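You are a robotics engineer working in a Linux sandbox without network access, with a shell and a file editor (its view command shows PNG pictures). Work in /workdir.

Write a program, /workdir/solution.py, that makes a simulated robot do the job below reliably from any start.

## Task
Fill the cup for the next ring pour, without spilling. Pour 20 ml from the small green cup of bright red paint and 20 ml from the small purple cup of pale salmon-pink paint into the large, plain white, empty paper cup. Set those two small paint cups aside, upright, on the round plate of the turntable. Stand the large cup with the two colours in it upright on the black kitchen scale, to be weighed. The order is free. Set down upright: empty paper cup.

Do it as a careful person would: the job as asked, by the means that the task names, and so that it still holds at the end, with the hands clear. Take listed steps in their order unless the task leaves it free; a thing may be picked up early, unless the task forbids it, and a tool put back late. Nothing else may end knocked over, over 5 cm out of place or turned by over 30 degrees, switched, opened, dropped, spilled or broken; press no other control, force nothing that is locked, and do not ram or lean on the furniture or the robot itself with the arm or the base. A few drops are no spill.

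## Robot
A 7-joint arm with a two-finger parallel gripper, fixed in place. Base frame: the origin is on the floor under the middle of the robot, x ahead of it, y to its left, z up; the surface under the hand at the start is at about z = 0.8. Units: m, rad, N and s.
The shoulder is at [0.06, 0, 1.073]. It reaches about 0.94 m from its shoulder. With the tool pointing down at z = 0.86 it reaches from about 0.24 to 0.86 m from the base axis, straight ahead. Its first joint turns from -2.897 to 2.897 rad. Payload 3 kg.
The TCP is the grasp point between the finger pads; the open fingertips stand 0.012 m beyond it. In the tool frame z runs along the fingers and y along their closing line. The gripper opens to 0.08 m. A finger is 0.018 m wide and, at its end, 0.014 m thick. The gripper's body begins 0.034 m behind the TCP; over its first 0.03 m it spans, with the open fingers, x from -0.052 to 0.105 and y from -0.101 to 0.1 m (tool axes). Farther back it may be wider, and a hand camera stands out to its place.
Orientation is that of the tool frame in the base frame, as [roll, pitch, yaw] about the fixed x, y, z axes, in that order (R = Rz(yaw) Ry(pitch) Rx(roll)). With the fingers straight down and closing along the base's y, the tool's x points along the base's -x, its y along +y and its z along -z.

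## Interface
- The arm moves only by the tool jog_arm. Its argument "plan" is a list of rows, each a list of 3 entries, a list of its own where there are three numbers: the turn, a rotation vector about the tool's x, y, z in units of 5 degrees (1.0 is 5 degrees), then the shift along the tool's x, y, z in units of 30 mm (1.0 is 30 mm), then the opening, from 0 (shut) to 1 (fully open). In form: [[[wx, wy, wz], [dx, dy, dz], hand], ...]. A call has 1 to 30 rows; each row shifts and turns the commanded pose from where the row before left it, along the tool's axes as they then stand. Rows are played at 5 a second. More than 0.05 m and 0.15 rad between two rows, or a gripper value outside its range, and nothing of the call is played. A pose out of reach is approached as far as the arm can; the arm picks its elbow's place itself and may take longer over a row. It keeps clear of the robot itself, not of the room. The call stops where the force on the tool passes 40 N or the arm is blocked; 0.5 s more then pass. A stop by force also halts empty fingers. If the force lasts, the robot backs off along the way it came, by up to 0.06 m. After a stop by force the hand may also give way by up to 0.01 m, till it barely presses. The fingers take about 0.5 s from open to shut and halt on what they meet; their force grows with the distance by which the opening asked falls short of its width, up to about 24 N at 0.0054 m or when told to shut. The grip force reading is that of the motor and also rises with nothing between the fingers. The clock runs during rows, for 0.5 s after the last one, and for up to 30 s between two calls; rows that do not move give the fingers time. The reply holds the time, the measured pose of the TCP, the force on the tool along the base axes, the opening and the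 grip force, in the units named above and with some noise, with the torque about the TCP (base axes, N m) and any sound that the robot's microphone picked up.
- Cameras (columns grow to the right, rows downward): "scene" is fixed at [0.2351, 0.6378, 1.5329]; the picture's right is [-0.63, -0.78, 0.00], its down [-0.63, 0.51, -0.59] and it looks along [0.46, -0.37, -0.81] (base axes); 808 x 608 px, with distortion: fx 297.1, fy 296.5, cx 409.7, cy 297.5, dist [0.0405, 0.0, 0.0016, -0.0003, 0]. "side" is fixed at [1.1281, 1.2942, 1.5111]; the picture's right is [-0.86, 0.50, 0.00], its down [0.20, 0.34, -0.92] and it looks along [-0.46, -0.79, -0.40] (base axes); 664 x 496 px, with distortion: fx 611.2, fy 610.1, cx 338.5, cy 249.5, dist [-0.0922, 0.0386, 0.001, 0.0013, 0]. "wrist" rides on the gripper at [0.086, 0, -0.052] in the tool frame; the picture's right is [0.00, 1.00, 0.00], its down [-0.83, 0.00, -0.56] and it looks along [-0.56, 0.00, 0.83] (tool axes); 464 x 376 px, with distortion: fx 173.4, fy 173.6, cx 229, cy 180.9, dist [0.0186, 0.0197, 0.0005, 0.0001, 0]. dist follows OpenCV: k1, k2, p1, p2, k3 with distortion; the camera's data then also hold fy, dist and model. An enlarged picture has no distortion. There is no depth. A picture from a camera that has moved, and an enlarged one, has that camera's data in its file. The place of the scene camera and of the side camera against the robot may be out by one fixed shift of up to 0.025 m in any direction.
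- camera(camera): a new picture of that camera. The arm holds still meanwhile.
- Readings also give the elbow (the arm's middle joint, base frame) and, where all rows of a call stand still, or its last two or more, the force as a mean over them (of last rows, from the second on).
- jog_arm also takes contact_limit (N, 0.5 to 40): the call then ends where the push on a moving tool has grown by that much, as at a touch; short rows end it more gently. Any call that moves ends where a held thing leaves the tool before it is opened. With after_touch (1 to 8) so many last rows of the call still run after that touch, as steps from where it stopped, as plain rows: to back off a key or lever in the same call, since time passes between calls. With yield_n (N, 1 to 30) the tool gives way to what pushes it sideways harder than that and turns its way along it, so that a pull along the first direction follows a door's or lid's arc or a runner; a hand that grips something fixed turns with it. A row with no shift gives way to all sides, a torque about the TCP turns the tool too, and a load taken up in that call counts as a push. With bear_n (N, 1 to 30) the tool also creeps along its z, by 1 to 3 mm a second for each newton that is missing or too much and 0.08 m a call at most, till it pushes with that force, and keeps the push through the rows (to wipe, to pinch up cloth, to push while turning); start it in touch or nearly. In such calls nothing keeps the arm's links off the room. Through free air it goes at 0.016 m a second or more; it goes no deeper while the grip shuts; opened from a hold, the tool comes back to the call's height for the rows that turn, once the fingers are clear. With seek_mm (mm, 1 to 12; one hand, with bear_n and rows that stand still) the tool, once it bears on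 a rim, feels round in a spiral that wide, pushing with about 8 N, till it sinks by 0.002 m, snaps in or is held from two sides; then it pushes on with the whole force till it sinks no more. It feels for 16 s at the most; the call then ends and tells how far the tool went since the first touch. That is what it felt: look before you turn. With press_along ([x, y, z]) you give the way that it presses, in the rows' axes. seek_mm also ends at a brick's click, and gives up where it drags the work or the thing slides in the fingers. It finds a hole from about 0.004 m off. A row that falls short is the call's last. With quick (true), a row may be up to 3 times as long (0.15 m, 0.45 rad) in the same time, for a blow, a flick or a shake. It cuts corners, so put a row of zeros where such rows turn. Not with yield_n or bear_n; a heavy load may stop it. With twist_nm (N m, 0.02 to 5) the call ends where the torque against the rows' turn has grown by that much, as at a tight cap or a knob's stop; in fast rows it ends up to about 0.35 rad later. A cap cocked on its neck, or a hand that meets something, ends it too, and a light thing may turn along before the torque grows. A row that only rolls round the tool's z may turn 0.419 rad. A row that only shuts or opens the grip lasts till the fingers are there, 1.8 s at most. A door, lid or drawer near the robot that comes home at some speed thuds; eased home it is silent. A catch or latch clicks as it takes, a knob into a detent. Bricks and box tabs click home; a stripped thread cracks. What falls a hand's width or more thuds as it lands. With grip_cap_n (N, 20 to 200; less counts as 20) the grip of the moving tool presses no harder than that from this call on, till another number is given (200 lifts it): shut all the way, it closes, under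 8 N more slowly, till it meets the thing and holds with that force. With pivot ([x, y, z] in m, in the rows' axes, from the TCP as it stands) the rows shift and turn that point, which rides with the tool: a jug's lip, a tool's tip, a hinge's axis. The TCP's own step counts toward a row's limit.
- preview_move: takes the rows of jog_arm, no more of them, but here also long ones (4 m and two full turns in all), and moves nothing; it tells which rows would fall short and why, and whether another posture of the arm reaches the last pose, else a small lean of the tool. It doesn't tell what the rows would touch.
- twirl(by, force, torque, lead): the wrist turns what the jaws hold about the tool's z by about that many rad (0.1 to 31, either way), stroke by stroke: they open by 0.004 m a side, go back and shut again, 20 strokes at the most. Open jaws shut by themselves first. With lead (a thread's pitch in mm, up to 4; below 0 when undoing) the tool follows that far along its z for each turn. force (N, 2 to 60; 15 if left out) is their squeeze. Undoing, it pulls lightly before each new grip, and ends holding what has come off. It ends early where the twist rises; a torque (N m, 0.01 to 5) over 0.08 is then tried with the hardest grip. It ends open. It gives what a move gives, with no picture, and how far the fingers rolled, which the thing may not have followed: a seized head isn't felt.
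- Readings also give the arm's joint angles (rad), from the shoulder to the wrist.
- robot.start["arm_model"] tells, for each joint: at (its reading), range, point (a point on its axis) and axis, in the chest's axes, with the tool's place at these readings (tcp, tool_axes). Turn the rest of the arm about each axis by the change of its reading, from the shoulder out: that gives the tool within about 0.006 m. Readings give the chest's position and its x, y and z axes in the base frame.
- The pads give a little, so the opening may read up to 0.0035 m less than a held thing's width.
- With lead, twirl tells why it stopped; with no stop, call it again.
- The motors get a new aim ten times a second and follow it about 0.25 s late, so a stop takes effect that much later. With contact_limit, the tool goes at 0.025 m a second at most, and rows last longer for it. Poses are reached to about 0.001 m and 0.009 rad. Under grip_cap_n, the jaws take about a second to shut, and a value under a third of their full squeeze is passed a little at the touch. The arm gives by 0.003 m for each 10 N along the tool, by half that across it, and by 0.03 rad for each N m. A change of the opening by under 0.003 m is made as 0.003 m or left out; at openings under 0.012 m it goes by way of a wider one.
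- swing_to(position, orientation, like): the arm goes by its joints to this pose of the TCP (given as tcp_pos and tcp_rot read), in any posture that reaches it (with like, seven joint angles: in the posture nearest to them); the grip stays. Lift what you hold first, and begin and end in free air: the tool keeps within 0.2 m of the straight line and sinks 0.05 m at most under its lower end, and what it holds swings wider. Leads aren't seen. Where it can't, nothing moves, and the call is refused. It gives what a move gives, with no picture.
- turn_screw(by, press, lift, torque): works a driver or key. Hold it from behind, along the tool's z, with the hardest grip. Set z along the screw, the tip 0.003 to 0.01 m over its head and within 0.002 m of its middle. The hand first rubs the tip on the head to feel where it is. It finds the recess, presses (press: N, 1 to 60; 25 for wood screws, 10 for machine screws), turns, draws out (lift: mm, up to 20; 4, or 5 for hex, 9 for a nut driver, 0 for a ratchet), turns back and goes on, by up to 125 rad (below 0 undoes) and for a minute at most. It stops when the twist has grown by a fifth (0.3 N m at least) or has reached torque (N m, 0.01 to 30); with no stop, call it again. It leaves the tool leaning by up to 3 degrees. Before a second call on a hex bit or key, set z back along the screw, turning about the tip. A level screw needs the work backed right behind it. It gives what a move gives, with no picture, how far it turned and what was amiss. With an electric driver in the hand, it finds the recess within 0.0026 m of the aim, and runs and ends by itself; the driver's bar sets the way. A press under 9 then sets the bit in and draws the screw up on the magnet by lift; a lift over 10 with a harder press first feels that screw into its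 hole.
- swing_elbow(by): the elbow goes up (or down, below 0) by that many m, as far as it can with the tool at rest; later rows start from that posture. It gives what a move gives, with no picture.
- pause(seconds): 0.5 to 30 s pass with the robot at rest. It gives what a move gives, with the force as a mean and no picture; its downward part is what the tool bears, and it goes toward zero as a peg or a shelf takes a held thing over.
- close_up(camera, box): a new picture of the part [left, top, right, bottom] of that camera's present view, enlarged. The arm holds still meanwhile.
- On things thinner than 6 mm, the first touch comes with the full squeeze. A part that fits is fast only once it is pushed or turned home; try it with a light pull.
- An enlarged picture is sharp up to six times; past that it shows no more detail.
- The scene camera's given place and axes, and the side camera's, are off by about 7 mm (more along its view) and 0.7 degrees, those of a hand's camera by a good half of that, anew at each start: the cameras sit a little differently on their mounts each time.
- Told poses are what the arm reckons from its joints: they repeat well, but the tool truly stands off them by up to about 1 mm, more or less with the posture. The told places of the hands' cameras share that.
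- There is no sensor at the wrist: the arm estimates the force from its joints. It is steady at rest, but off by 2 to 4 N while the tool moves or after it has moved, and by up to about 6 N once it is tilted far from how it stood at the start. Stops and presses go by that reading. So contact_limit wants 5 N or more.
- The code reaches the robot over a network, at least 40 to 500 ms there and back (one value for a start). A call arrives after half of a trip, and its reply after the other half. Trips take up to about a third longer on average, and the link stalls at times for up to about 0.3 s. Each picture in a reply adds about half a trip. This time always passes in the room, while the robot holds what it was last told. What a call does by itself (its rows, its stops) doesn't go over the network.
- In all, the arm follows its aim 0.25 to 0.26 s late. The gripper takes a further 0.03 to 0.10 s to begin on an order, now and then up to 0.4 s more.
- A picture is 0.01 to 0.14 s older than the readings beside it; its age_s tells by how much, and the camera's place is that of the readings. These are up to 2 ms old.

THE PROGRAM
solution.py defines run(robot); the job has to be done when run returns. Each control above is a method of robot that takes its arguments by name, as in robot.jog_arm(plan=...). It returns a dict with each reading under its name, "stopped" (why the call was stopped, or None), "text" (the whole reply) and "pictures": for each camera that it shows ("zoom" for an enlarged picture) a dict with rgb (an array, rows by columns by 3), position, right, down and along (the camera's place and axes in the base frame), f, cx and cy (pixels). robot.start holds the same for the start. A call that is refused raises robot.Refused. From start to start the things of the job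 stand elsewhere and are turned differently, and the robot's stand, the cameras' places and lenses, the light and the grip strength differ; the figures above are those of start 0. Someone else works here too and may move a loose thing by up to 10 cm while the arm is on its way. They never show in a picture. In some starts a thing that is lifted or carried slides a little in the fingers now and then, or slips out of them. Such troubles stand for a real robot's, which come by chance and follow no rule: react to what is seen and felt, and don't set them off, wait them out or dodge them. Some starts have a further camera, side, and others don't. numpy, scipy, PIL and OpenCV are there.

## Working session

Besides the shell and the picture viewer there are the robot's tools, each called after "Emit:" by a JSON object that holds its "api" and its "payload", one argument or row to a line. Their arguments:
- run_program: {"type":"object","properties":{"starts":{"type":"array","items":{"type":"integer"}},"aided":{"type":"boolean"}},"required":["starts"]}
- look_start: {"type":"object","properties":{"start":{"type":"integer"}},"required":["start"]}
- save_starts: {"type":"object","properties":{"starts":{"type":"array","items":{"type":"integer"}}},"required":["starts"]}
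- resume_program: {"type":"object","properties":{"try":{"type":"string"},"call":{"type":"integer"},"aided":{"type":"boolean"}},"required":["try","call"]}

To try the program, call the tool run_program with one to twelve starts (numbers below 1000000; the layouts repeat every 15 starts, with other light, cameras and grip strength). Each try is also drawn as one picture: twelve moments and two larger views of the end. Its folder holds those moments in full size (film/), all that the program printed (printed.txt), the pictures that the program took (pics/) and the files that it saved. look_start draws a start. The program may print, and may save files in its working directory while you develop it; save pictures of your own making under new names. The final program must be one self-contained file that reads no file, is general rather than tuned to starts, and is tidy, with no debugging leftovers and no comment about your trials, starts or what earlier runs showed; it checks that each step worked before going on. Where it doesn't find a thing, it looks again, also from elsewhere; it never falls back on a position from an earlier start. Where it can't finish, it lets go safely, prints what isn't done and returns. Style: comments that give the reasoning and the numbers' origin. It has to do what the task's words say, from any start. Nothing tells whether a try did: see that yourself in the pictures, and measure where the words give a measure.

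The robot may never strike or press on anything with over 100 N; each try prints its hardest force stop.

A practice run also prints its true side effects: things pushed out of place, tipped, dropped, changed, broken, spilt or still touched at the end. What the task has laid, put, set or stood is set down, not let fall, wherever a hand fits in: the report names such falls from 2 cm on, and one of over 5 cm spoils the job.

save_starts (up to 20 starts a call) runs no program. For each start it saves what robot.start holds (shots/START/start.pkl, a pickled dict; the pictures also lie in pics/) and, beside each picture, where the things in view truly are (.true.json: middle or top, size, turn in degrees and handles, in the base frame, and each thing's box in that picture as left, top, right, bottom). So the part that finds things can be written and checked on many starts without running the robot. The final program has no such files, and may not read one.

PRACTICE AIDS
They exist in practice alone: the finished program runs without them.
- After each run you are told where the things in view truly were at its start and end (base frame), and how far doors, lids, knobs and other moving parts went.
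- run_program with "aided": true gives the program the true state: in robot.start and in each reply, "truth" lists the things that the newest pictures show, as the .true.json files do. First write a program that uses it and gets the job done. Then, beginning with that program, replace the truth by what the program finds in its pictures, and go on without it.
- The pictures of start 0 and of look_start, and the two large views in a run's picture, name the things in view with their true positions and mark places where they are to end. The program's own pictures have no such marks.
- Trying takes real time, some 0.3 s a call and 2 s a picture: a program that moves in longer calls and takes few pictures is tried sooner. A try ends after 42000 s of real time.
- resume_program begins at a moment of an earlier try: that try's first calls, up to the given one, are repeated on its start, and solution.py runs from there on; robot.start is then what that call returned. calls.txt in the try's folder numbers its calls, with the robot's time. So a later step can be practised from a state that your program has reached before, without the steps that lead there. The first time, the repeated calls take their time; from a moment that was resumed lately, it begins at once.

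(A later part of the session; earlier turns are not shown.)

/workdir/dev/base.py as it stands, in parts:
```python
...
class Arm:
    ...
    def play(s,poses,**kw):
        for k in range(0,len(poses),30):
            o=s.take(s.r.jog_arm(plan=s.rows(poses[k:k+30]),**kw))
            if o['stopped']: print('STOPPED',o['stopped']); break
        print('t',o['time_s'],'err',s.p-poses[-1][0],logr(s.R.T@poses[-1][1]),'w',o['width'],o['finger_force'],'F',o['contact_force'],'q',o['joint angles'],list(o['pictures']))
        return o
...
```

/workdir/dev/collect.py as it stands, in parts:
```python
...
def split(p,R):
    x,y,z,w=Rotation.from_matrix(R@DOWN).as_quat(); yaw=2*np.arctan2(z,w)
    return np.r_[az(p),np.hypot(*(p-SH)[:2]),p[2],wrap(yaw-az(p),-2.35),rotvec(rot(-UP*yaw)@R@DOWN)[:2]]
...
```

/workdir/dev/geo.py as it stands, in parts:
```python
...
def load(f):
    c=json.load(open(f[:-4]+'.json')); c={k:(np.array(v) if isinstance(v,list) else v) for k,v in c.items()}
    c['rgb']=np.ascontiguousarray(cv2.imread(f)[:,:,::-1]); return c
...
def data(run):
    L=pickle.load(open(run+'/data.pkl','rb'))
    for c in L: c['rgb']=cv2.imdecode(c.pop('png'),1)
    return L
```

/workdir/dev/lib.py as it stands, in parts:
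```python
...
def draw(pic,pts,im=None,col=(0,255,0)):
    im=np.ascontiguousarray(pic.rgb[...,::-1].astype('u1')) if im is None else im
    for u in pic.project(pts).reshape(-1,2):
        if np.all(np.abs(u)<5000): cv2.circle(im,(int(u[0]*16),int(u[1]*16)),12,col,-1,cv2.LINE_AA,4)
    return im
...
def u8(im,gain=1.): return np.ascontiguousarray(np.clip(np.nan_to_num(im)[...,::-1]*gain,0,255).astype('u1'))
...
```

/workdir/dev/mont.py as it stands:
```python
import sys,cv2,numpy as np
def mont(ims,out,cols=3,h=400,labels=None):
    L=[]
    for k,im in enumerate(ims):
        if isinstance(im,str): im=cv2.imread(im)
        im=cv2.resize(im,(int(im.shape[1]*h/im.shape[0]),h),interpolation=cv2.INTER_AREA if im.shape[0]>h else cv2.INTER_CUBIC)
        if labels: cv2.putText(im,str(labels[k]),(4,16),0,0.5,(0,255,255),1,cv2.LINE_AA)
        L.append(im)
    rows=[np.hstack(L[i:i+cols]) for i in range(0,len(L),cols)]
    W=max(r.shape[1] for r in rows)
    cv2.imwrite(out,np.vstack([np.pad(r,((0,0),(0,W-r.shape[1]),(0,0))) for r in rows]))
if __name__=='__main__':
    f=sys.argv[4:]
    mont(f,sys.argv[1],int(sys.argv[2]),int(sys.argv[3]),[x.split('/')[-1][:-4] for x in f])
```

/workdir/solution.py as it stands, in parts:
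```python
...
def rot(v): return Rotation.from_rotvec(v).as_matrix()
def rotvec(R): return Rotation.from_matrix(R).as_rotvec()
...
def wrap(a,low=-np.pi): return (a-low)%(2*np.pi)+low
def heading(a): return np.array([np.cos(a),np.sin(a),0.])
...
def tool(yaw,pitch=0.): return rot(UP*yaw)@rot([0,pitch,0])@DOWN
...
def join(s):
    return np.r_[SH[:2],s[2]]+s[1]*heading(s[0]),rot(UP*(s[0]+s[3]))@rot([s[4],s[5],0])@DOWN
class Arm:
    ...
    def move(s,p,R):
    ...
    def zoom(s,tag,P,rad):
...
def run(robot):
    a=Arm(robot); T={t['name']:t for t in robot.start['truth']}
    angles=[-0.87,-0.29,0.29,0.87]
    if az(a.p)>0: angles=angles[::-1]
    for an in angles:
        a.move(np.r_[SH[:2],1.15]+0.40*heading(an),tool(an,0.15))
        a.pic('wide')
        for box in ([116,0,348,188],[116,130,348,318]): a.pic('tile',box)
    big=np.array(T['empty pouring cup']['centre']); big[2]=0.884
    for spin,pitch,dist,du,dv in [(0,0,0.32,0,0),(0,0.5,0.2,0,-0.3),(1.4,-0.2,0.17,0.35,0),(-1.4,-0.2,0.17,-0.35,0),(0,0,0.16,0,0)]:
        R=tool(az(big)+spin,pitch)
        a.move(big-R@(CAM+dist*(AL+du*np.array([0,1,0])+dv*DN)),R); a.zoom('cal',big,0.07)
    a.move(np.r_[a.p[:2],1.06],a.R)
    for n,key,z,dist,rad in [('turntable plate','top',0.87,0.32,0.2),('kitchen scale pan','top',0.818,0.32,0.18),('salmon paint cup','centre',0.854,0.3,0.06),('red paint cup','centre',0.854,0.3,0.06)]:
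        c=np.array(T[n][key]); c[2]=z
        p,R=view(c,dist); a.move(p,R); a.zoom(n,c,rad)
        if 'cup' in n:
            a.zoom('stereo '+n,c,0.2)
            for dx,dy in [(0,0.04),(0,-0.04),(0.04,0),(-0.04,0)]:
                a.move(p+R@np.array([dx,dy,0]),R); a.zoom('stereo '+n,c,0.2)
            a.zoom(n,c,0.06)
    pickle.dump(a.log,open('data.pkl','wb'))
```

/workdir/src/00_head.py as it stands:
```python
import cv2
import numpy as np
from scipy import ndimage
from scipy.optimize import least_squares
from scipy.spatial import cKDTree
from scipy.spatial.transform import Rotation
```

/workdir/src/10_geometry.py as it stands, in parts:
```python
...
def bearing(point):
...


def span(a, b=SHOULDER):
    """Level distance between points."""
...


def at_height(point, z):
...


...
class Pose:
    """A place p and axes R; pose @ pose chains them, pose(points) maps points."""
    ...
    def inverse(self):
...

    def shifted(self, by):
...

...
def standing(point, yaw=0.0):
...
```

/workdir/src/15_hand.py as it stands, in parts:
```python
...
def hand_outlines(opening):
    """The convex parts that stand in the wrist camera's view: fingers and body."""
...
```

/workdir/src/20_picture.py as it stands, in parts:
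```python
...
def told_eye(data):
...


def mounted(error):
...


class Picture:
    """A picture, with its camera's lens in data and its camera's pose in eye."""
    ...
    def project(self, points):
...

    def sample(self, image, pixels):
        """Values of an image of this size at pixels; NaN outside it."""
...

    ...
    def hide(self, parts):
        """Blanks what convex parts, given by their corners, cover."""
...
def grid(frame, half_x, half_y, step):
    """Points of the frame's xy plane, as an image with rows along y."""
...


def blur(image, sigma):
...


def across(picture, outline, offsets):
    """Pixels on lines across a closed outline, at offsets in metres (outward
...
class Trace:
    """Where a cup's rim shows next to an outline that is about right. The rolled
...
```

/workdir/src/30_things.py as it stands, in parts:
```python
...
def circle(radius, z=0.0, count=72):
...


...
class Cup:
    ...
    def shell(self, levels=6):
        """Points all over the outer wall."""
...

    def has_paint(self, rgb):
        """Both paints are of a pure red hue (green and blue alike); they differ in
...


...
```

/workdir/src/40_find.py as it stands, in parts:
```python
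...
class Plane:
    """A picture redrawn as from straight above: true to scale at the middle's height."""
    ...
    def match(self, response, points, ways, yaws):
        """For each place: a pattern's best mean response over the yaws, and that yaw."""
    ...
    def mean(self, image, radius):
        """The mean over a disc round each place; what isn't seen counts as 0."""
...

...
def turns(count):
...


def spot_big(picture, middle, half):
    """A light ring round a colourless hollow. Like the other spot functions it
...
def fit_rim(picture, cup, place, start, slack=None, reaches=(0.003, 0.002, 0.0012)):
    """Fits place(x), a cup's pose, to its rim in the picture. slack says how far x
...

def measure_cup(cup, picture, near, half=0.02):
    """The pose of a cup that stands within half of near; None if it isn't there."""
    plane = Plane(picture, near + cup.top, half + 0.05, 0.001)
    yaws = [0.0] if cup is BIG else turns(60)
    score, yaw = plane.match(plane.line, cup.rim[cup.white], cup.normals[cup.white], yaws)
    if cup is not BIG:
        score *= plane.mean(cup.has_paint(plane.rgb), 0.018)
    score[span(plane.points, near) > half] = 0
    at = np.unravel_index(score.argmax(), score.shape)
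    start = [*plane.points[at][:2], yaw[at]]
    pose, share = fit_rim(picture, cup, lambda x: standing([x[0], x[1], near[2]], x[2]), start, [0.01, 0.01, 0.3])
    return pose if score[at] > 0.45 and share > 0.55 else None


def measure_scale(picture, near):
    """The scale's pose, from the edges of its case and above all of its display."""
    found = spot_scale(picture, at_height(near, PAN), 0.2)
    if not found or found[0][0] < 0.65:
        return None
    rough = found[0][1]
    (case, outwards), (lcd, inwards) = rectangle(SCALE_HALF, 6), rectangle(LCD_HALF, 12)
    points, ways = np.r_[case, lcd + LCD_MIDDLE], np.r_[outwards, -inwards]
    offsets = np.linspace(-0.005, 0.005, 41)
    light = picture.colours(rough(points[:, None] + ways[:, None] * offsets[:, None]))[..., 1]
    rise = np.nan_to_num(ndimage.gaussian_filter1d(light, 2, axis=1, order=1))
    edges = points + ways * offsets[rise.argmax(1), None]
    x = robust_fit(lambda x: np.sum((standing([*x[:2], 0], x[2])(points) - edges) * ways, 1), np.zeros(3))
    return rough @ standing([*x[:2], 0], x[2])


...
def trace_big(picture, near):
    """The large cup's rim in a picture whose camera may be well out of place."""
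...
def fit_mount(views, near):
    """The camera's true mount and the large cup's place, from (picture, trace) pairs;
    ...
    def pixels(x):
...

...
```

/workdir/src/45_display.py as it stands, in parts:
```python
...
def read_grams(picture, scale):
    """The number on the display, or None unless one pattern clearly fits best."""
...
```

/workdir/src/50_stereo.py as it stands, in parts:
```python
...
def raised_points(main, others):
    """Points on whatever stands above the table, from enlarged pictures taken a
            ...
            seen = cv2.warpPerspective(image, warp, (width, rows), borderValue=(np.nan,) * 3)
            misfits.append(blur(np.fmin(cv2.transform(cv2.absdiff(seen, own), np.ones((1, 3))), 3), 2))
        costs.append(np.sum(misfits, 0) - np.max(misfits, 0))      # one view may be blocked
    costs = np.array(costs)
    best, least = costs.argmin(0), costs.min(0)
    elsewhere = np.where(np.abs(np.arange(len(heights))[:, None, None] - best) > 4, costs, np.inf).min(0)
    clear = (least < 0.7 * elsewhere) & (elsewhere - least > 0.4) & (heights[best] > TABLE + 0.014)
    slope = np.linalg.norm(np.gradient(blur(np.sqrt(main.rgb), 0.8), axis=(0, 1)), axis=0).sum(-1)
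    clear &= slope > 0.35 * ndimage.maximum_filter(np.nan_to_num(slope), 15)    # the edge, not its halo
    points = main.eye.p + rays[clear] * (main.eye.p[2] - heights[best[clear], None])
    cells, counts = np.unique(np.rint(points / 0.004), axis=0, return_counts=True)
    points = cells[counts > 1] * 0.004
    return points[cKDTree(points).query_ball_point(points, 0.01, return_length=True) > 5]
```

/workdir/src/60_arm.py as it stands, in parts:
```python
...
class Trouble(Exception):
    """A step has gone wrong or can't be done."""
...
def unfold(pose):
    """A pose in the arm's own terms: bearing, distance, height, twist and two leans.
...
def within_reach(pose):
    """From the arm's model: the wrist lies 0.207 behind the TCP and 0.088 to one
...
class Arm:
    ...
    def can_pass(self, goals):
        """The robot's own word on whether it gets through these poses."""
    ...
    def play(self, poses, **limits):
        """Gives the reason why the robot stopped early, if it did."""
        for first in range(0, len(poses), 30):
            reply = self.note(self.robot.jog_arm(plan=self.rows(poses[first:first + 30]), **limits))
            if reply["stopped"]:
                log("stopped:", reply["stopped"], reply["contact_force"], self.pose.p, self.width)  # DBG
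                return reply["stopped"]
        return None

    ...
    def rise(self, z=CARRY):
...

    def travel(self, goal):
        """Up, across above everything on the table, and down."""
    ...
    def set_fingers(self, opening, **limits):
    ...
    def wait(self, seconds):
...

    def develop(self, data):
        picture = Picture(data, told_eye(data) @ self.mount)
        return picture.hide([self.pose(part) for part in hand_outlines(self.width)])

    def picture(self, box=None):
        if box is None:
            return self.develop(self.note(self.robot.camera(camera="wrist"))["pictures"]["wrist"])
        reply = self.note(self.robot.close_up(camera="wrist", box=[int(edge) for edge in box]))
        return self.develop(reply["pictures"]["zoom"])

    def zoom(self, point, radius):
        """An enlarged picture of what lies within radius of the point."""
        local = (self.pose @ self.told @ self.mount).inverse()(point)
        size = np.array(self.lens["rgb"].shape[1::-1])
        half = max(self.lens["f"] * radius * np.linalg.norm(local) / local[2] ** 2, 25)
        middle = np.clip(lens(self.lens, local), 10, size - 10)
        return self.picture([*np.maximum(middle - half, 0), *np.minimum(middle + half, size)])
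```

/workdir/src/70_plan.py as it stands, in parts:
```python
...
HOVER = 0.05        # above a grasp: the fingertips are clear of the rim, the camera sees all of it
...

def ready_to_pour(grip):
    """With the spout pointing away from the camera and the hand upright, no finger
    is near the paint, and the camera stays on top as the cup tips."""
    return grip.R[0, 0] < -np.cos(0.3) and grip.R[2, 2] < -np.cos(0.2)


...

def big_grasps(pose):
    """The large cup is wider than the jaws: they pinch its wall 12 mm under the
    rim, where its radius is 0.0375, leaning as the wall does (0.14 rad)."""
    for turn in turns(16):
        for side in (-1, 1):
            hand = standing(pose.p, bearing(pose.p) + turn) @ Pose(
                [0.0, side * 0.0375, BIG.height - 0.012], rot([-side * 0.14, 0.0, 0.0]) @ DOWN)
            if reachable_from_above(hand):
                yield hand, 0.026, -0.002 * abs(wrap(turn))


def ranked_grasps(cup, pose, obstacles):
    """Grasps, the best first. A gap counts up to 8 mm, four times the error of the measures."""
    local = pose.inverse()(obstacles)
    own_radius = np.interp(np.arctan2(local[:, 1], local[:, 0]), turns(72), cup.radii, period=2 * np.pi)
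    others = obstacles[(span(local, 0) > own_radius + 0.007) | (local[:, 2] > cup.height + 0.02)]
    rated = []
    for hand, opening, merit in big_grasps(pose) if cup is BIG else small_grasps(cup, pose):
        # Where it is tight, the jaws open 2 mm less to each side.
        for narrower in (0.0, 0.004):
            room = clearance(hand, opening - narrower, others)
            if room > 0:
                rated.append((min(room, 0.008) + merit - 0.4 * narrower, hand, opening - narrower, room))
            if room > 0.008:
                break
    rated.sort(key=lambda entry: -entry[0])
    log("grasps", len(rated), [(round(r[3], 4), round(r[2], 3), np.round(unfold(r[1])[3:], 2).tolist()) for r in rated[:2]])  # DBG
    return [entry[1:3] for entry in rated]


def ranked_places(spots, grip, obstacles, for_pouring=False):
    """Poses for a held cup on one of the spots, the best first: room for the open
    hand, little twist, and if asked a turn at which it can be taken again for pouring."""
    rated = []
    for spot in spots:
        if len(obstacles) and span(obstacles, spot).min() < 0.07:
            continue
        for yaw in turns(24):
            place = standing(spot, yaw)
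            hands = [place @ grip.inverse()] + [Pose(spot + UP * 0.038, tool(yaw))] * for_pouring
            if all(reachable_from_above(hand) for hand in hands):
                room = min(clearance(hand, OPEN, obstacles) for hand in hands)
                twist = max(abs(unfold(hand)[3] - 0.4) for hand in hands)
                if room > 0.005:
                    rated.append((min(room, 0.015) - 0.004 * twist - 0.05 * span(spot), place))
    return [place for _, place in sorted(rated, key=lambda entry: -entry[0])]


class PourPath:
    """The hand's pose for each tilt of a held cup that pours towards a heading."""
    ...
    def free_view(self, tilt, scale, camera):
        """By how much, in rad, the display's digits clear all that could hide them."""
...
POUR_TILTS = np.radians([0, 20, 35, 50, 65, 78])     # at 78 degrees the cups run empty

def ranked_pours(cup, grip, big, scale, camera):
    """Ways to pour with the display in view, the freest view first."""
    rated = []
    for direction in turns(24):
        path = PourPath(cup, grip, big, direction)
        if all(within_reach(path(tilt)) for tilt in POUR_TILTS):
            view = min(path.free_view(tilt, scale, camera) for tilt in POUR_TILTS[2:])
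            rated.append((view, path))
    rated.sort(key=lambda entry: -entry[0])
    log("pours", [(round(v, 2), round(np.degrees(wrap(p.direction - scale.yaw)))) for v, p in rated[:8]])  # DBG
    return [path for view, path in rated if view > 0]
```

```bash
cd /workdir && python3 - <<'E'
s=open('src/50_stereo.py').read()
s=s.replace("np.nan_to_num(slope), 15)","np.nan_to_num(slope), 21)")
open('src/50_stereo.py','w').write(s)
s=open('src/70_plan.py').read()
s=s.replace("own_radius + 0.007","own_radius + 0.008")
a=s.index("def ready_to_pour"); b=s.index("def big_grasps")
s=s[:a]+'''def pouring_hand(pose):
    """The best grasp for pouring from a small cup: the spout points away from the
    camera, so no finger is near the paint and the camera stays on top as the cup
    tips. Leaning back a little keeps the display in view for longer."""
    return Pose(pose.p + UP * (RED.height - 0.016), tool(pose.yaw, -0.1))


def ready_to_pour(grip):
    """Whether a cup sits in the hand about as in pouring_hand."""
    upright = grip.R[:, 2]
    return grip.R[0, 0] < -np.cos(0.3) and abs(upright[1]) < 0.15 and -0.06 < upright[0] < 0.3


def small_grasps(cup, pose):
    """(hand pose, opening, merit) for grasps round a small cup, the pads 16 mm under
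    its rim, or 11 mm where the hand has to stay higher. A far cup needs a leaning
    hand; any grasp that isn't fit for pouring costs a second one."""
    for turn in turns(36):
        rim = standing(np.zeros(3), -turn)(cup.rim)
        width = 2 * np.abs(rim[np.abs(rim[:, 0]) < 0.016, 1]).max()
        if width > OPEN - 0.008:
            continue
        for depth in (0.016, 0.011):
            hands = (Pose(pose.p + cup.top - UP * depth, tool(pose.yaw + turn, pitch))
                     for pitch in np.arange(-0.1, 0.75, 0.05))
            for hand in list(filter(reachable_from_above, hands))[:3]:
                merit = (0.004 * ready_to_pour(hand.inverse() @ pose) - 0.004 * unfold(hand)[5]
                         - 0.001 * abs(wrap(turn)) + 0.3 * depth - 0.1 * max(width - 0.058, 0))
                yield hand, min(width + 0.012, OPEN), merit


'''+s[b:]
s=s.replace("[Pose(spot + UP * 0.038, tool(yaw))] * for_pouring","[pouring_hand(place)] * for_pouring")
a=s.index("def ranked_pours")
s=s[:a]+'''def ranked_pours(cup, grip, big, scale, camera):
    """Ways to pour with the display in view; the freest view at a steep tilt first."""
    rated = []
    for direction in scale.yaw + np.radians(np.arange(-90, 91, 5)):
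        path = PourPath(cup, grip, big, direction)
        views = [path.free_view(tilt, scale, camera) for tilt in POUR_TILTS[1:]]
        if min(views[:3]) > 0 and all(within_reach(path(tilt)) for tilt in POUR_TILTS):
            rated.append((min(views[:4]) + 0.5 * views[4], path))
    rated.sort(key=lambda entry: -entry[0])
    log("pours", [(round(v, 2), round(np.degrees(wrap(p.direction - scale.yaw)))) for v, p in rated[:4]])  # DBG
    return [path for _, path in rated]
'''
open('src/70_plan.py','w').write(s)
E
cat >> src/40_find.py <<'E'


def measure_grip(cup, picture, hand, guess):
    """How a held cup sits in the hand (its pose in tool axes); None if its rim isn't
    seen. The flat pads let it slide along them and turn about their closing line,
    and a round cup can spin too: those are tried first, then all is fitted finely."""
    def place(x):
        return hand @ Pose(x[:3], rot(x[3:6])) @ guess @ standing(np.zeros(3), x[6])

    green = np.log(blur(picture.rgb[..., 1], 0.8) + 15)
    size = 2 * round(0.002 * picture.data["f"] / picture.depth(place(np.zeros(7))(cup.top))) + 1
    dark = cv2.morphologyEx(np.nan_to_num(green, nan=6.0), cv2.MORPH_OPEN, np.ones((size, size)))
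    lines = blur(np.clip(np.nan_to_num(green - dark) / 0.15, 0, 1), size / 5)
    slides = grid(Pose([0, 0, 0.006], rot([np.pi / 2, 0, 0])), 0.012, 0.015, 0.0015).reshape(-1, 1, 3)
    tries = []
    for lean in np.arange(-0.48, 0.49, 0.04):
        for spin in [0.0] if cup is BIG else np.arange(-0.36, 0.37, 0.12):
            rims = place(np.r_[0, 0, 0, 0, lean, 0, spin])(cup.rim[cup.white][::2]) + slides @ hand.R.T
            scores = np.nan_to_num(picture.sample(lines, picture.project(rims))).mean(1)
            scores -= 0.1 * abs(lean) + 0.05 * abs(spin) + 4 * np.linalg.norm(slides[:, 0], axis=1)
            tries.append((scores.max(), np.r_[slides[scores.argmax(), 0], 0, lean, 0, spin]))
    starts = [np.zeros(7)] + [start for _, start in sorted(tries, key=lambda entry: -entry[0])[:3]]
    slack = [0.005, 0.003, 0.005, 0.03, 0.1, 0.03, 0.01 if cup is BIG else 0.2]
    pose, share = max((fit_rim(picture, cup, place, start, slack) for start in starts), key=lambda fit: fit[1])
    d = (hand.inverse() @ pose); log("grip", round(share, 2), (1000 * (d(cup.top) - guess(cup.top))).round(1), np.degrees(rotvec(d.R @ guess.R.T)).round(1))  # DBG
    return hand.inverse() @ pose if share > 0.4 else None
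E
cat > src/80_job.py <<'E'
# ------------------------------------------------------------------ the job

DOSE = 20 * 1.2         # g: 20 ml of a paint that weighs 1.2 g for each ml


class Thing:
    """Something to be found: at which height it stands, how it is spotted from afar
    and measured from near by, and the places where it is thought to be."""

    def __init__(self, name, level, spot, measure, radius, cup=None):
        self.name, self.level, self.spot, self.measure, self.radius = name, level, spot, measure, radius
        self.cup, self.top = cup, cup.top if cup else np.zeros(3)
        self.leads, self.pose = [], None

    def seen_at(self, pose):
        self.pose, self.level, self.leads = pose, pose.p[2], [pose.p]
        return pose


def cup_thing(cup):
    spot = spot_big if cup is BIG else partial(spot_small, cup)
    return Thing(cup.name, TABLE, spot, partial(measure_cup, cup), 0.065, cup)


class Job:
    def __init__(self, robot):
        self.arm = Arm(robot)
        self.big, self.red, self.salmon = (cup_thing(cup) for cup in (BIG, RED, SALMON))
        self.scale = Thing("scale", PAN, spot_scale, measure_scale, 0.17)
        self.plate = Thing("turntable", PLATE, spot_plate, measure_plate, 0.2)
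        self.held, self.grip = None, None       # the thing in the hand, and its pose in tool axes

    # ---------------------------------------------------------- looking

    def upright(self, yaw):
        """Tool axes that face this way and keep the held cup upright."""
        axes = self.grip.R.T
        return rot(UP * (yaw - np.arctan2(axes[1, 1], axes[0, 1]) + np.pi / 2)) @ axes

    def view_of(self, point, distance=0.32, aside=0.0):
        """A hand pose from which the point shows above the fingers and what they hold."""
        yaw = bearing(point) + aside
        if self.held:
            for yaw in yaw + np.array([0.0, np.pi, 1.6]):
                axes = self.upright(yaw)
                hand = Pose(point - axes @ (CAMERA + rot([0, 0.35, 0]) @ LOOK * distance), axes)
                if within_reach(hand):
                    break
            return hand
        back = max(0.45 * distance, span(point) - 0.6)
        axes = tool(yaw, 0.48 - np.arctan2(back, distance))
        return Pose(point - heading(yaw) * back + UP * distance - axes @ CAMERA, axes)

    def survey(self, things, again=False):
        """Looks over all the table within reach and notes where each thing may be.
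        A further round looks from other places, in case something stood in the way."""
        swings = np.array([-1.15, -0.6, 0.0, 0.6, 1.15] if again else [-0.85, -0.3, 0.3, 0.85])
        found = {thing: [] for thing in things}
        for swing in swings if bearing(self.arm.pose.p) < 0 else swings[::-1]:
            axes = self.upright(swing) if self.held else tool(swing, 0.1 if again else -0.1)
            self.arm.travel(Pose(at_height(SHOULDER, TABLE + 0.4) + heading(swing) * (0.55 if again else 0.4), axes))
            wide, tiles = [self.arm.picture()], []
            if any(thing.cup for thing in things):      # rims are too thin for the wide picture
                tiles = [self.arm.picture([116, top, 348, top + 188]) for top in (0, 100)]
            for thing in things:
                middle = at_height(SHOULDER, thing.level) + heading(swing) * 0.58
                for picture in tiles if thing.cup else wide:
                    found[thing] += thing.spot(picture, middle, 0.45)
        for thing in things:
            thing.leads = []
            for _, pose in sorted(found[thing], key=lambda entry: -entry[0]):
                if 0.15 < span(pose.p) < 1.0 and all(span(pose.p, lead) > 0.05 for lead in thing.leads):
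                    thing.leads.append(pose.p)
            log("survey", thing.name, [lead[:2].round(3).tolist() for lead in thing.leads[:3]])  # DBG

    def inspect(self, thing, place, aside=0.0):
        """Measures the thing if it is at this place, or was pushed a little way from it."""
        arm = self.arm
        arm.travel(self.view_of(place + thing.top, 0.3 if thing.cup else 0.34, aside))
        pose = thing.measure(arm.zoom(place + thing.top, thing.radius), place)
        if pose and span(pose.p, place) < 0.04:
            return pose
        around = thing.spot(arm.zoom(place + thing.top, thing.radius + 0.11), place, thing.radius + 0.13)
        for _, rough in sorted(around, key=lambda entry: -entry[0])[:2]:
            if span(rough.p, place) > 0.015:
                arm.travel(self.view_of(rough.p + thing.top, 0.3 if thing.cup else 0.34, aside))
                pose = thing.measure(arm.zoom(rough.p + thing.top, thing.radius), rough.p)
                if pose:
                    return pose
        return None

    def locate(self, thing):
        """The thing's pose as it is now. The hand stays where it saw it from."""
        for attempt, aside in enumerate((0.0, 0.7, -0.7)):
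            if attempt:
                self.survey([thing], again=attempt == 1)
            for lead in thing.leads[:3]:
                pose = self.inspect(thing, lead, aside)
                if pose:
                    log("located", thing.name, pose.p.round(4), round(np.degrees(pose.yaw)), true_of(thing, pose))  # DBG
                    return thing.seen_at(pose)
                log("not at", thing.name, lead.round(3))  # DBG
        raise Trouble(f"the {thing.name} is not to be found")

    def calibrate(self):
        """The wrist camera sits some millimetres off its told place. The large cup's
        rim, seen from three sides and two heights, shows by how much."""
        arm = self.arm
        for attempt in range(5):
            if attempt in (2, 4) or not self.big.leads:
                self.survey([self.big], again=True)
            if not self.big.leads:
                continue
            place, views = self.big.leads[0], []
            arm.mount = Pose(np.zeros(3))
            for spin, pitch, distance, aside in [(0, 0, 0.32, 0), (1.4, -0.2, 0.19, 0.35),
                                                 (0, 0, 0.18, 0), (-1.4, -0.2, 0.19, -0.35)]:
                axes = tool(bearing(place) + spin, pitch)
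                arm.travel(Pose(place + BIG.top - axes @ (CAMERA + distance * (LOOK + [0, aside, 0])), axes))
                picture = arm.zoom(place + BIG.top, 0.07)
                trace = trace_big(picture, place)
                if trace is None:
                    break
                views.append((picture, trace))
                arm.mount, place, share = fit_mount(views, place)
            log("calibration", len(views), arm.mount.p.round(4), np.degrees(rotvec(arm.mount.R)).round(2), views and round(share, 2))  # DBG
            if len(views) == 4 and share > 0.6 and np.linalg.norm(arm.mount.p) < 0.025:
                self.big.seen_at(Pose(place))
                return
            arm.rise(TABLE + 0.3)               # the cup has been moved, or this wasn't it
            around = spot_big(arm.zoom(place + BIG.top, 0.18), place, 0.2)
            self.big.leads = [around[0][1].p] if around and attempt == 0 else self.big.leads[1:]
        raise Trouble(f"the {self.big.name} is not to be found")

    def surroundings(self, point):
        """What stands round the point, by stereo from where the hand is."""
        arm, middle = self.arm, self.arm.pose
        pictures = [arm.zoom(point, 0.19)]
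        for shift in ([0, 0.04, 0], [0.04, 0, 0], [0, -0.04, 0], [-0.04, 0, 0]):
            arm.move(Pose(middle(shift), middle.R))
            pictures.append(arm.zoom(point, 0.19))
        return raised_points(pictures[0], pictures[1:])

    def check_grip(self):
        """Measures the held cup anew, since it may have slid."""
        arm, cup = self.arm, self.held.cup
        for radius in (0.02, 0.04):
            picture = arm.zoom((arm.pose @ self.grip)(cup.top), cup.radii.max() + radius)
            grip = measure_grip(cup, picture, arm.pose, self.grip)
            if grip:
                self.grip = grip
                true_of(self.held, arm.pose @ grip, True)  # DBG
                return
        log("rim not seen in hand", arm.width)  # DBG

    # ---------------------------------------------------------- taking and setting down

    def take(self, thing):
        arm, cup = self.arm, thing.cup
        for _ in range(5):
            pose = self.locate(thing)
            grasps = ranked_grasps(cup, pose, self.surroundings(pose.p + cup.top))
            for hand, opening in grasps[:12]:
                if arm.can_pass([Pose(at_height(hand.p, CARRY), hand.R), hand]):
                    break
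            else:
                continue
            arm.opening = opening
            arm.travel(hand.shifted(UP * HOVER))
            now = measure_cup(cup, arm.zoom(pose.p + cup.top, 0.06), pose.p, 0.008)
            log("hover", now and (1000 * (now.p - pose.p)).round(1))  # DBG
            if now is None or span(now.p, pose.p) > 0.005 or (cup is not BIG and abs(wrap(now.yaw - pose.yaw)) > 0.15):
                self.let_go()
                continue
            hand = hand.shifted(now.p - pose.p)
            arm.move(hand.shifted(UP * 0.032))
            if arm.play(way(arm.pose, hand, 0.004), contact_limit=8):
                self.let_go()
                continue
            arm.set_fingers(0.0, grip_cap_n=20)
            log("shut", arm.width, arm.reply["finger_force"], arm.reply["contact_force"])  # DBG
            self.held, self.grip = thing, arm.pose.inverse() @ standing(now.p, pose.yaw if cup is BIG else now.yaw)
            self.check_grip()
            arm.move(arm.pose.shifted(UP * 0.02), 0.008)
            self.check_grip()
            arm.rise()
            self.check_grip()
            return
        raise Trouble(f"the {thing.name} could not be taken")

    def let_go(self, opening=None):
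        """Opens the fingers a little, draws the hand straight up and opens it fully."""
        arm = self.arm
        if opening:
            arm.set_fingers(opening)
        self.held = self.grip = None
        arm.move(arm.pose.shifted(UP * HOVER), 0.012)
        arm.opening = OPEN
        arm.rise()

    def set_down(self, places):
        arm, thing = self.arm, self.held
        for place in places[:12]:
            hand = place @ self.grip.inverse()
            if arm.can_pass([Pose(at_height(hand.p, CARRY), hand.R), hand]):
                break
        else:
            raise Trouble(f"no place to set the {thing.name} down")
        arm.travel(hand.shifted(UP * 0.03))
        self.check_grip()
        hand = place @ self.grip.inverse()
        arm.move(hand.shifted(UP * 0.005), 0.012)
        touched = arm.play([hand.shifted(UP * z) for z in np.arange(0.004, -0.006, -0.0007)], contact_limit=5)
        log("down", touched, (1000 * (arm.pose.p - hand.p)).round(1), arm.reply["contact_force"])  # DBG
        self.let_go(min(arm.width + 0.02, OPEN))
        thing.seen_at(place)

    def set_on_plate(self, for_pouring=False):
        plate = self.locate(self.plate)
        others = [t.pose(t.cup.shell()) for t in (self.red, self.salmon) if t is not self.held and t.level == PLATE]
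        obstacles = np.concatenate(others + [np.zeros((0, 3))])
        self.set_down(ranked_places(plate(circle(0.07, count=12)), self.grip, obstacles, for_pouring))

    def set_on_scale(self):
        scale = self.locate(self.scale)
        # A little beyond the pan's middle, so that the cup hides less of the display.
        self.set_down(ranked_places([scale(PAN_MIDDLE + [0.015, 0, 0])], self.grip, np.zeros((0, 3))))

    # ---------------------------------------------------------- pouring

    def weigh(self):
        return read_grams(self.arm.zoom(self.scale.pose(FIELD.p), 0.035), self.scale.pose)

    def pour(self):
        arm, cup = self.arm, self.held.cup
        scale = self.locate(self.scale)
        big = self.locate(self.big)
        self.check_grip()
        for path in ranked_pours(cup, self.grip, big, scale, arm.told @ arm.mount):
            if arm.can_pass([Pose(at_height(path(0).p, CARRY), path(0).R)] + [path(tilt) for tilt in POUR_TILTS]):
                break
        else:
            raise Trouble("no way to pour with the display in view")
        arm.travel(path(0))
        self.check_grip()
        path.grip = self.grip
        tilt = np.radians(20)
        arm.play([path(t) for t in np.linspace(0, tilt, 8)])
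        before = self.weigh()
        history = []
        while tilt < POUR_TILTS[-1]:
            grams = self.weigh()
            if grams is None:
                log("unreadable")  # DBG
                break
            history.append((arm.time, grams - before))
            TRACE.append((round(arm.time - history[0][0], 1), round(float(np.degrees(tilt)), 1), round(float(np.degrees((arm.pose @ self.grip).tilt)), 1), grams - before))  # DBG
            recent = np.array([entry for entry in history if entry[0] > arm.time - 3] if len(history) > 1 else [])
            rate = np.polyfit(*recent.T, 1)[0] if len(recent) > 1 else 0.0
            missing = DOSE - (grams - before)
            if missing < 0.5 + 1.0 * rate:
                break
            step = 1.5 if grams == before else np.clip((missing + 1 - 3.5 * rate) / 6, 0, 1)
            if step > 0.2:
                tilt += np.radians(step)
                arm.play([path(tilt)])
            else:
                arm.wait(0.5)
        back = max(tilt - np.radians(20), 0)
        arm.play([path(t) for t in np.linspace(tilt, back, 5)[1:]])
        for _ in range(4):
            TRACE.append((round(arm.time - history[0][0], 1), self.weigh()))  # DBG
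            arm.wait(1)
        log("pour", before, TRACE); TRACE.clear()  # DBG
        self.check_grip()
        arm.play([path(t) for t in np.linspace(back, 0, 8)[1:]])

    def run(self):
        self.survey([self.big, self.red, self.salmon, self.scale, self.plate])
        self.calibrate()
        self.take(self.big)
        self.set_on_scale()
        for thing in (self.salmon, self.red):
            self.take(thing)
            if not ready_to_pour(self.grip):
                self.set_on_plate(for_pouring=True)
                self.take(thing)
            self.pour()
            self.set_on_plate()
        for thing in (self.red, self.salmon, self.big, self.scale):
            self.locate(thing)
        log("final", self.weigh(), self.arm.time)  # DBG


def run(robot):
    job = Job(robot)
    JOB[:] = [job]  # DBG
    try:
        job.run()
    except Trouble as trouble:
        print("Not done:", trouble)
E
sed -i '1i from functools import partial\n' src/00_head.py
cat > dev/dbg.py <<'E'
np.set_printoptions(precision=4, suppress=True, linewidth=250, legacy='1.25')
JOB=[]; TRACE=[]
NAMES={"large white cup":"empty pouring cup","green cup of red paint":"red paint cup","purple cup of salmon paint":"salmon paint cup","scale":"kitchen scale","turntable":"turntable plate"}
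import time as _time
def log(*a):
    with open('log.txt','a') as f: print('%.0f'%(JOB[0].arm.time if JOB else 0),*a,file=f)
def true_of(thing,pose,say=False):
    t={t['name']:t for t in JOB[0].arm.reply.get('truth') or []}.get(NAMES[thing.name])
    if not t: return ''
    off={RED:(17.6,[0.0015,-0.001]),SALMON:(61,[0.0035,0.0018])}.get(thing.cup,(0,[0,0]))
    c=pose([*off[1],thing.top[2]/2]); txt='err %s yaw %.0f tilt %.0f/%s'%((1000*(c-np.array(t.get('centre',t.get('top'))))).round(0),np.degrees(wrap(pose.yaw-np.radians(t['yaw']+off[0]))),np.degrees(pose.tilt),t.get('tilt'))
    if say: log('   ',txt)
    return txt
E
cat > dev/build.py <<'E'
import glob,sys,re
parts=[open(f).read().strip('\n') for f in sorted(glob.glob('/workdir/src/*.py'))]
src='\n\n\n'.join(parts)+'\n'
if 'final' in sys.argv: src=''.join(l for l in src.splitlines(True) if not l.rstrip().endswith('# DBG'))
else: src+='\n\n'+open('/workdir/dev/dbg.py').read()
for f in sys.argv[1:]:
    if f.endswith('.py'): src+='\n\n'+open(f).read()
compile(src,'solution.py','exec'); open('/workdir/solution.py','w').write(src); print(src.count('\n'),'lines')
E
python3 dev/build.py
```

```text
1207 lines
```

Emit:
{"api": "run_program", "payload": {
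  "starts": [0],
  "aided": true
}}

```text
start 0: the program crashed; ended at 3 s after 2 calls; force stops 0; side effects: none; picture: runs/010_start0/film.png
truly, at the start (base frame, m): red paint cup middle [0.911, 0.15, 0.827], turned -90.0 degrees; empty pouring cup middle [0.595, 0.201, 0.842], turned 87.0 degrees; turntable plate top [0.45, 0.53, 0.87], turned -90.0 degrees; salmon paint cup middle [0.603, 0.068, 0.827], turned -59.0 degrees; kitchen scale pan top [0.468, -0.1, 0.818], turned -90.0 degrees; kitchen scale middle [0.45, -0.1, 0.809], turned -90.0 degrees; kitchen scale tare button middle [0.364, -0.155, 0.819], slid to -0.0 (shut 0.0, open 0.002); navy paint cup middle [0.732, 0.063, 0.827], turned -90.0 degrees
truly, at the end (base frame, m): red paint cup middle [0.911, 0.15, 0.827], turned -90.0 degrees; empty pouring cup middle [0.595, 0.201, 0.842], turned 87.0 degrees; turntable plate top [0.45, 0.53, 0.87], turned -90.0 degrees; salmon paint cup middle [0.603, 0.068, 0.827], turned -59.0 degrees; kitchen scale pan top [0.468, -0.1, 0.818], turned -90.0 degrees; kitchen scale tare button middle [0.364, -0.155, 0.819], slid to -0.0 (shut 0.0, open 0.002)
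truly, parts that move: kitchen scale tare button slides from 0 (shut) to 2 (open) mm: -0 at the start, -0 to -0 on the way, -0 at the end
Traceback (most recent call last):
  File "solution.py", line 1190, in run
    job.run()
    ~~~~~~~^^
  File "solution.py", line 1170, in run
    self.survey([self.big, self.red, self.salmon, self.scale, self.plate])
    ~~~~~~~~~~~^^^^^^^^^^^^^^^^^^^^^^^^^^^^^^^^^^^^^^^^^^^^^^^^^^^^^^^^^^^
  File "solution.py", line 953, in survey
    wide, tiles = [self.arm.picture()], []
                   ~~~~~~~~~~~~~~~~^^
  File "solution.py", line 732, in picture
    return self.develop(self.note(self.robot.camera(camera="wrist"))["pictures"]["wrist"])
                        ~~~~~~~~~^^^^^^^^^^^^^^^^^^^^^^^^^^^^^^^^^^^
  File "solution.py", line 672, in note
    self.pose = Pose(reply["tcp_pos"], Rotation.from_euler("xyz", reply["tcp_rot"]).as_matrix())
                     ~~~~~^^^^^^^^^^^
KeyError: 'tcp_pos'
```

```bash
cd /workdir && python3 - <<'E'
s=open('src/60_arm.py').read()
a=s.index("    def develop"); b=s.index("    def zoom")
s=s[:a]+'''    def picture(self, box=None):
        """A new wrist picture, or an enlarged part of it, with the hand blanked out."""
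        if box is None:
            reply = self.robot.camera(camera="wrist")
        else:
            reply = self.robot.close_up(camera="wrist", box=[int(edge) for edge in box])
        data = reply["pictures"]["wrist" if box is None else "zoom"]
        self.reply = {**self.reply, **reply}    # DBG
        if len(TRACE) == 0 and self.time < 4: log(list(reply), reply["text"][:200])  # DBG
        picture = Picture(data, told_eye(data) @ self.mount)
        return picture.hide([self.pose(part) for part in hand_outlines(self.width)])

'''+s[b:]
open('src/60_arm.py','w').write(s)
E
python3 dev/build.py
```

```text
1209 lines
```

Emit:
{"api": "run_program", "payload": {
  "starts": [0],
  "aided": true
}}

```text
start 0: the program ran to its end; ended at 130 s after 118 calls; force stops 0; side effects: none; picture: runs/011_start0/film.png
truly, at the start (base frame, m): red paint cup middle [0.911, 0.15, 0.827], turned -90.0 degrees; empty pouring cup middle [0.595, 0.201, 0.842], turned 87.0 degrees; turntable plate top [0.45, 0.53, 0.87], turned -90.0 degrees; salmon paint cup middle [0.603, 0.068, 0.827], turned -59.0 degrees; kitchen scale pan top [0.468, -0.1, 0.818], turned -90.0 degrees; kitchen scale middle [0.45, -0.1, 0.809], turned -90.0 degrees; kitchen scale tare button middle [0.364, -0.155, 0.819], slid to -0.0 (shut 0.0, open 0.002); navy paint cup middle [0.732, 0.063, 0.827], turned -90.0 degrees
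truly, at the end (base frame, m): red paint cup middle [0.911, 0.15, 0.827], turned -90.0 degrees; empty pouring cup middle [0.602, 0.296, 0.842], turned 89.0 degrees; turntable plate top [0.45, 0.53, 0.87], turned -90.0 degrees; salmon paint cup middle [0.603, 0.068, 0.827], turned -59.0 degrees; kitchen scale pan top [0.468, -0.1, 0.818], turned -90.0 degrees; small empty cup middle [0.72, 0.41, 0.827], turned -90.0 degrees; navy paint cup middle [0.732, 0.063, 0.827], turned -90.0 degrees; magenta paint cup middle [0.824, 0.144, 0.827], turned -90.0 degrees; rose paint cup middle [0.811, 0.076, 0.827], turned -90.0 degrees; turntable middle [0.45, 0.53, 0.866], turned to -0.0 degrees (shut 0.0, open 360.0); turntable base middle [0.45, 0.53, 0.826], turned -90.0 degrees; stir stick middle [0.652, 0.593, 0.801], turned -88.0 degrees; stir stick middle [0.676, 0.593, 0.801], turned -94.0 degrees; gold paint cup middle [0.967, 0.126, 0.827], turned -90.0 degrees; kitchen scale middle [0.45, -0.1, 0.809], turned -90.0 degrees; hair dryer middle [0.926, 0.57, 0.831], turned 170.0 degrees
truly, parts that move: kitchen scale tare button slides from 0 (shut) to 2 (open) mm: -0 at the start, -0 to -0 on the way, -0 at the end; turntable turns from 0 (shut) to 360 (open) degrees: -0 at the start, -0 to -0 on the way, -0 at the end; torch gas knob turns from 0 (shut) to 120 (open) degrees: 0 at the start, 0 to 0 on the way, 0 at the end; torch ignition button slides from 0 (shut) to 5 (open) mm: -0 at the start, -0 to -0 on the way, -0 at the end; second leg lock turns from 0 (shut) to 70 (open) degrees: -0 at the start, -0 to -0 on the way, -0 at the end
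Not done: the large white cup could not be taken
```

```bash
cd /workdir && cat runs/011_start0/log.txt | cut -c1-1200
```

```text
3 ['stopped', 'text', 'taken', 'truth', 'pictures'] taken
3 ['stopped', 'text', '2.02 times; it has an f, cx and cy of its own', 'truth', 'pictures'] 2.02 times; it has an f, cx and cy of its own
3 ['stopped', 'text', '2.02 times; it has an f, cx and cy of its own', 'truth', 'pictures'] 2.02 times; it has an f, cx and cy of its own
14 survey large white cup [[0.593, 0.201]]
14 survey green cup of red paint [[0.906, 0.153], [0.81, 0.083]]
14 survey purple cup of salmon paint [[0.596, 0.069], [0.916, -0.115], [0.85, -0.235]]
14 survey scale [[0.446, -0.093], [0.275, -0.102], [0.806, -0.136]]
14 survey turntable [[0.449, 0.529], [0.233, -0.123], [0.755, -0.375]]
37 calibration 4 [ 0.0006 -0.0008  0.0036] [-0.38 -0.03 -0.03] 0.89
42 located large white cup [0.5959 0.2027 0.8   ] 3 err [1. 2. 0.] yaw -84 tilt 0/0
48 grasps 26 [(0.0361, 0.026, [0.07, 0.14, 0.0]), (0.0733, 0.026, [-0.07, -0.14, -0.0])]
53 hover None
61 located large white cup [0.6026 0.2979 0.8   ] 0 err [1. 2. 0.] yaw -89 tilt 0/0
67 grasps 26 [(0.0896, 0.026, [0.06, 0.14, -0.0]), (0.0201, 0.026, [-0.06, -0.14, 0.0])]
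72 hover None
78 located large white cup [0.6026 0.2977 0.8   ] -1 err [1. 2. 0.] yaw -90 tilt 0/0
84 grasps 26 [(0.0877, 0.026, [0.06, 0.14, -0.0]), (0.0176, 0.026, [-0.06, -0.14, 0.0])]
89 hover None
95 located large white cup [0.6025 0.2978 0.8   ] 1 err [1. 2. 0.] yaw -88 tilt 0/0
103 grasps 26 [(0.0873, 0.026, [0.06, 0.14, -0.0]), (0.0176, 0.026, [-0.06, -0.14, 0.0])]
108 hover None
114 located large white cup [0.6028 0.298  0.8   ] 0 err [1. 2. 0.] yaw -89 tilt 0/0
121 grasps 26 [(0.0863, 0.026, [0.06, 0.14, -0.0]), (0.0178, 0.026, [-0.06, -0.14, 0.0])]
126 hover None
```

```bash
cd /workdir && ls runs/011_start0/pics/*.png | tail -3; python3 dev/mont.py v/a.png 3 330 $(ls runs/011_start0/pics/*.png | tail -2)
```

```text
runs/011_start0/pics/129_zoom.png
runs/011_start0/pics/131_zoom.png
runs/011_start0/pics/136_zoom.png
```

View /workdir/v/a.png

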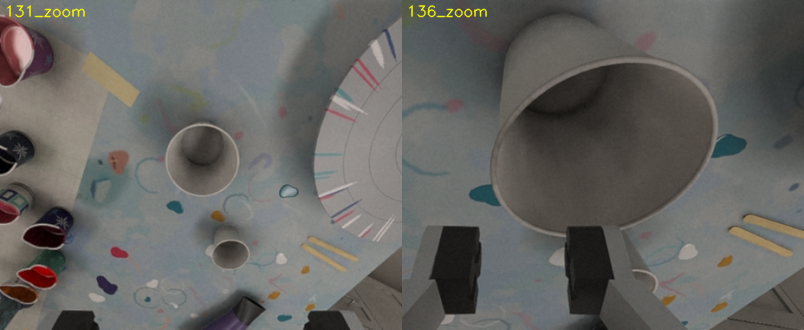

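```bash
cd /workdir && cat >> dev/lib.py <<'E'
import re
log=print
_d=data('/workdir/runs/009_start0')[0]; TOLD=Pose(_d['p'],_d['R']).inverse()@told_eye(_d)
def runpic(run,n,width=0.08):
    d=load(glob.glob(f'/workdir/runs/{run}/pics/{n:03d}_*.png')[0])
    m=re.findall(r'calibration 4 \[(.*?)\] \[(.*?)\]',open(f'/workdir/runs/{run}/log.txt').read())
    mount=mounted(np.r_[np.array(m[-1][0].split(),float),np.radians(np.array(m[-1][1].split(),float))]) if m else Pose(np.zeros(3))
    hand=told_eye(d)@TOLD.inverse(); p=Picture(d,told_eye(d)@mount).hide([hand(x) for x in hand_outlines(width)]); p.hand=hand
    return p
E
cat > /tmp/b.py <<'E'
exec(open('/workdir/dev/lib.py').read())
p=runpic('011_start0',136,0.026); near=np.array([0.6028,0.298,0.8]); cup=BIG
plane = Plane(p, near + cup.top, 0.058, 0.001)
score, yaw = plane.match(plane.line, cup.rim[cup.white], cup.normals[cup.white], [0.]); print(score.max())
pose,share=fit_rim(p,cup,lambda x: standing([x[0], x[1], near[2]], x[2]),[*near[:2],0],[.01,.01,.3]); print(pose.p-near,share)
t=Trace(p,pose(cup.rim),0.002); im=draw(p,pose(cup.rim),u8(p.rgb,1.8))
for u in t.pixels[t.found]: cv2.circle(im,(int(u[0]),int(u[1])),1,(0,0,255),-1)
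px,_,_=across(p,pose(cup.rim),np.arange(-40,41)*0.0001)
mont([im,u8(p.sample(p.rgb,px),1.8),u8(plane.rgb,1.8)],'v/a.png',3,380)
E
python3 /tmp/b.py 2>&1 | grep -v Warn
```

```text
0.3681603
[-0.0002 -0.0005  0.    ] 0.7638888888888888
```

View /workdir/v/a.png

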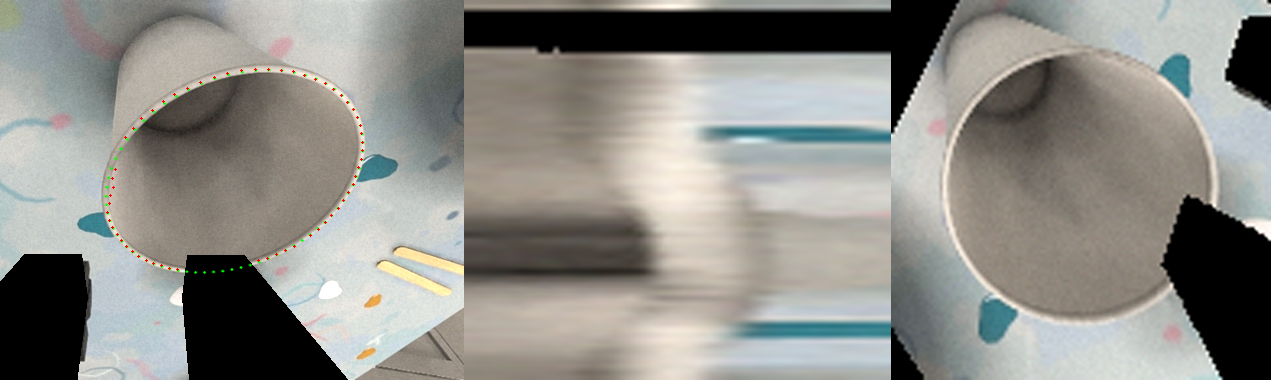

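```bash
cd /workdir && python3 - <<'E'
s=open('src/40_find.py').read()
a=s.index("def measure_cup"); b=s.index("def measure_scale")
s=s[:a]+'''def confirm_cup(cup, picture, pose):
    """A standing cup's pose, made finer; None if its rim isn't within 3 mm of there."""
    pose, share = fit_rim(picture, cup, lambda x: standing([x[0], x[1], pose.p[2]], x[2]),
                          [*pose.p[:2], pose.yaw], [0.01, 0.01, 0.3])
    if share < 0.75: log("share", cup.name, round(share, 2))  # DBG
    return pose if share > 0.5 else None


def measure_cup(cup, picture, near):
    """The pose of a cup that stands within 2 cm of near; None if it isn't there.
    The right cup scores over 0.7, its neighbours and the painting under 0.4."""
    plane = Plane(picture, near + cup.top, 0.07, 0.001)
    yaws = [0.0] if cup is BIG else turns(60)
    score, yaw = plane.match(plane.line, cup.rim[cup.white], cup.normals[cup.white], yaws)
    if cup is not BIG:
        score *= plane.mean(cup.has_paint(plane.rgb), 0.018)
    score[span(plane.points, near) > 0.02] = 0
    at = np.unravel_index(score.argmax(), score.shape)
    if score[at] < 0.7: log("score", cup.name, round(score[at], 2))  # DBG
    return confirm_cup(cup, picture, standing(plane.points[at] - cup.top, yaw[at])) if score[at] > 0.45 else None


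'''+s[b:]
open('src/40_find.py','w').write(s)
s=open('src/80_job.py').read()
s=s.replace("now = measure_cup(cup, arm.zoom(pose.p + cup.top, 0.06), pose.p, 0.008)","now = confirm_cup(cup, arm.zoom(pose.p + cup.top, 0.06), pose)")
s=s.replace("if now is None or span(now.p, pose.p) > 0.005 or (cup is not BIG and abs(wrap(now.yaw - pose.yaw)) > 0.15):","if now is None:")
open('src/80_job.py','w').write(s)
s=open('src/60_arm.py').read()
s=''.join(l for l in s.splitlines(True) if 'len(TRACE) == 0' not in l)
open('src/60_arm.py','w').write(s)
E
python3 dev/build.py
```

```text
1216 lines
```

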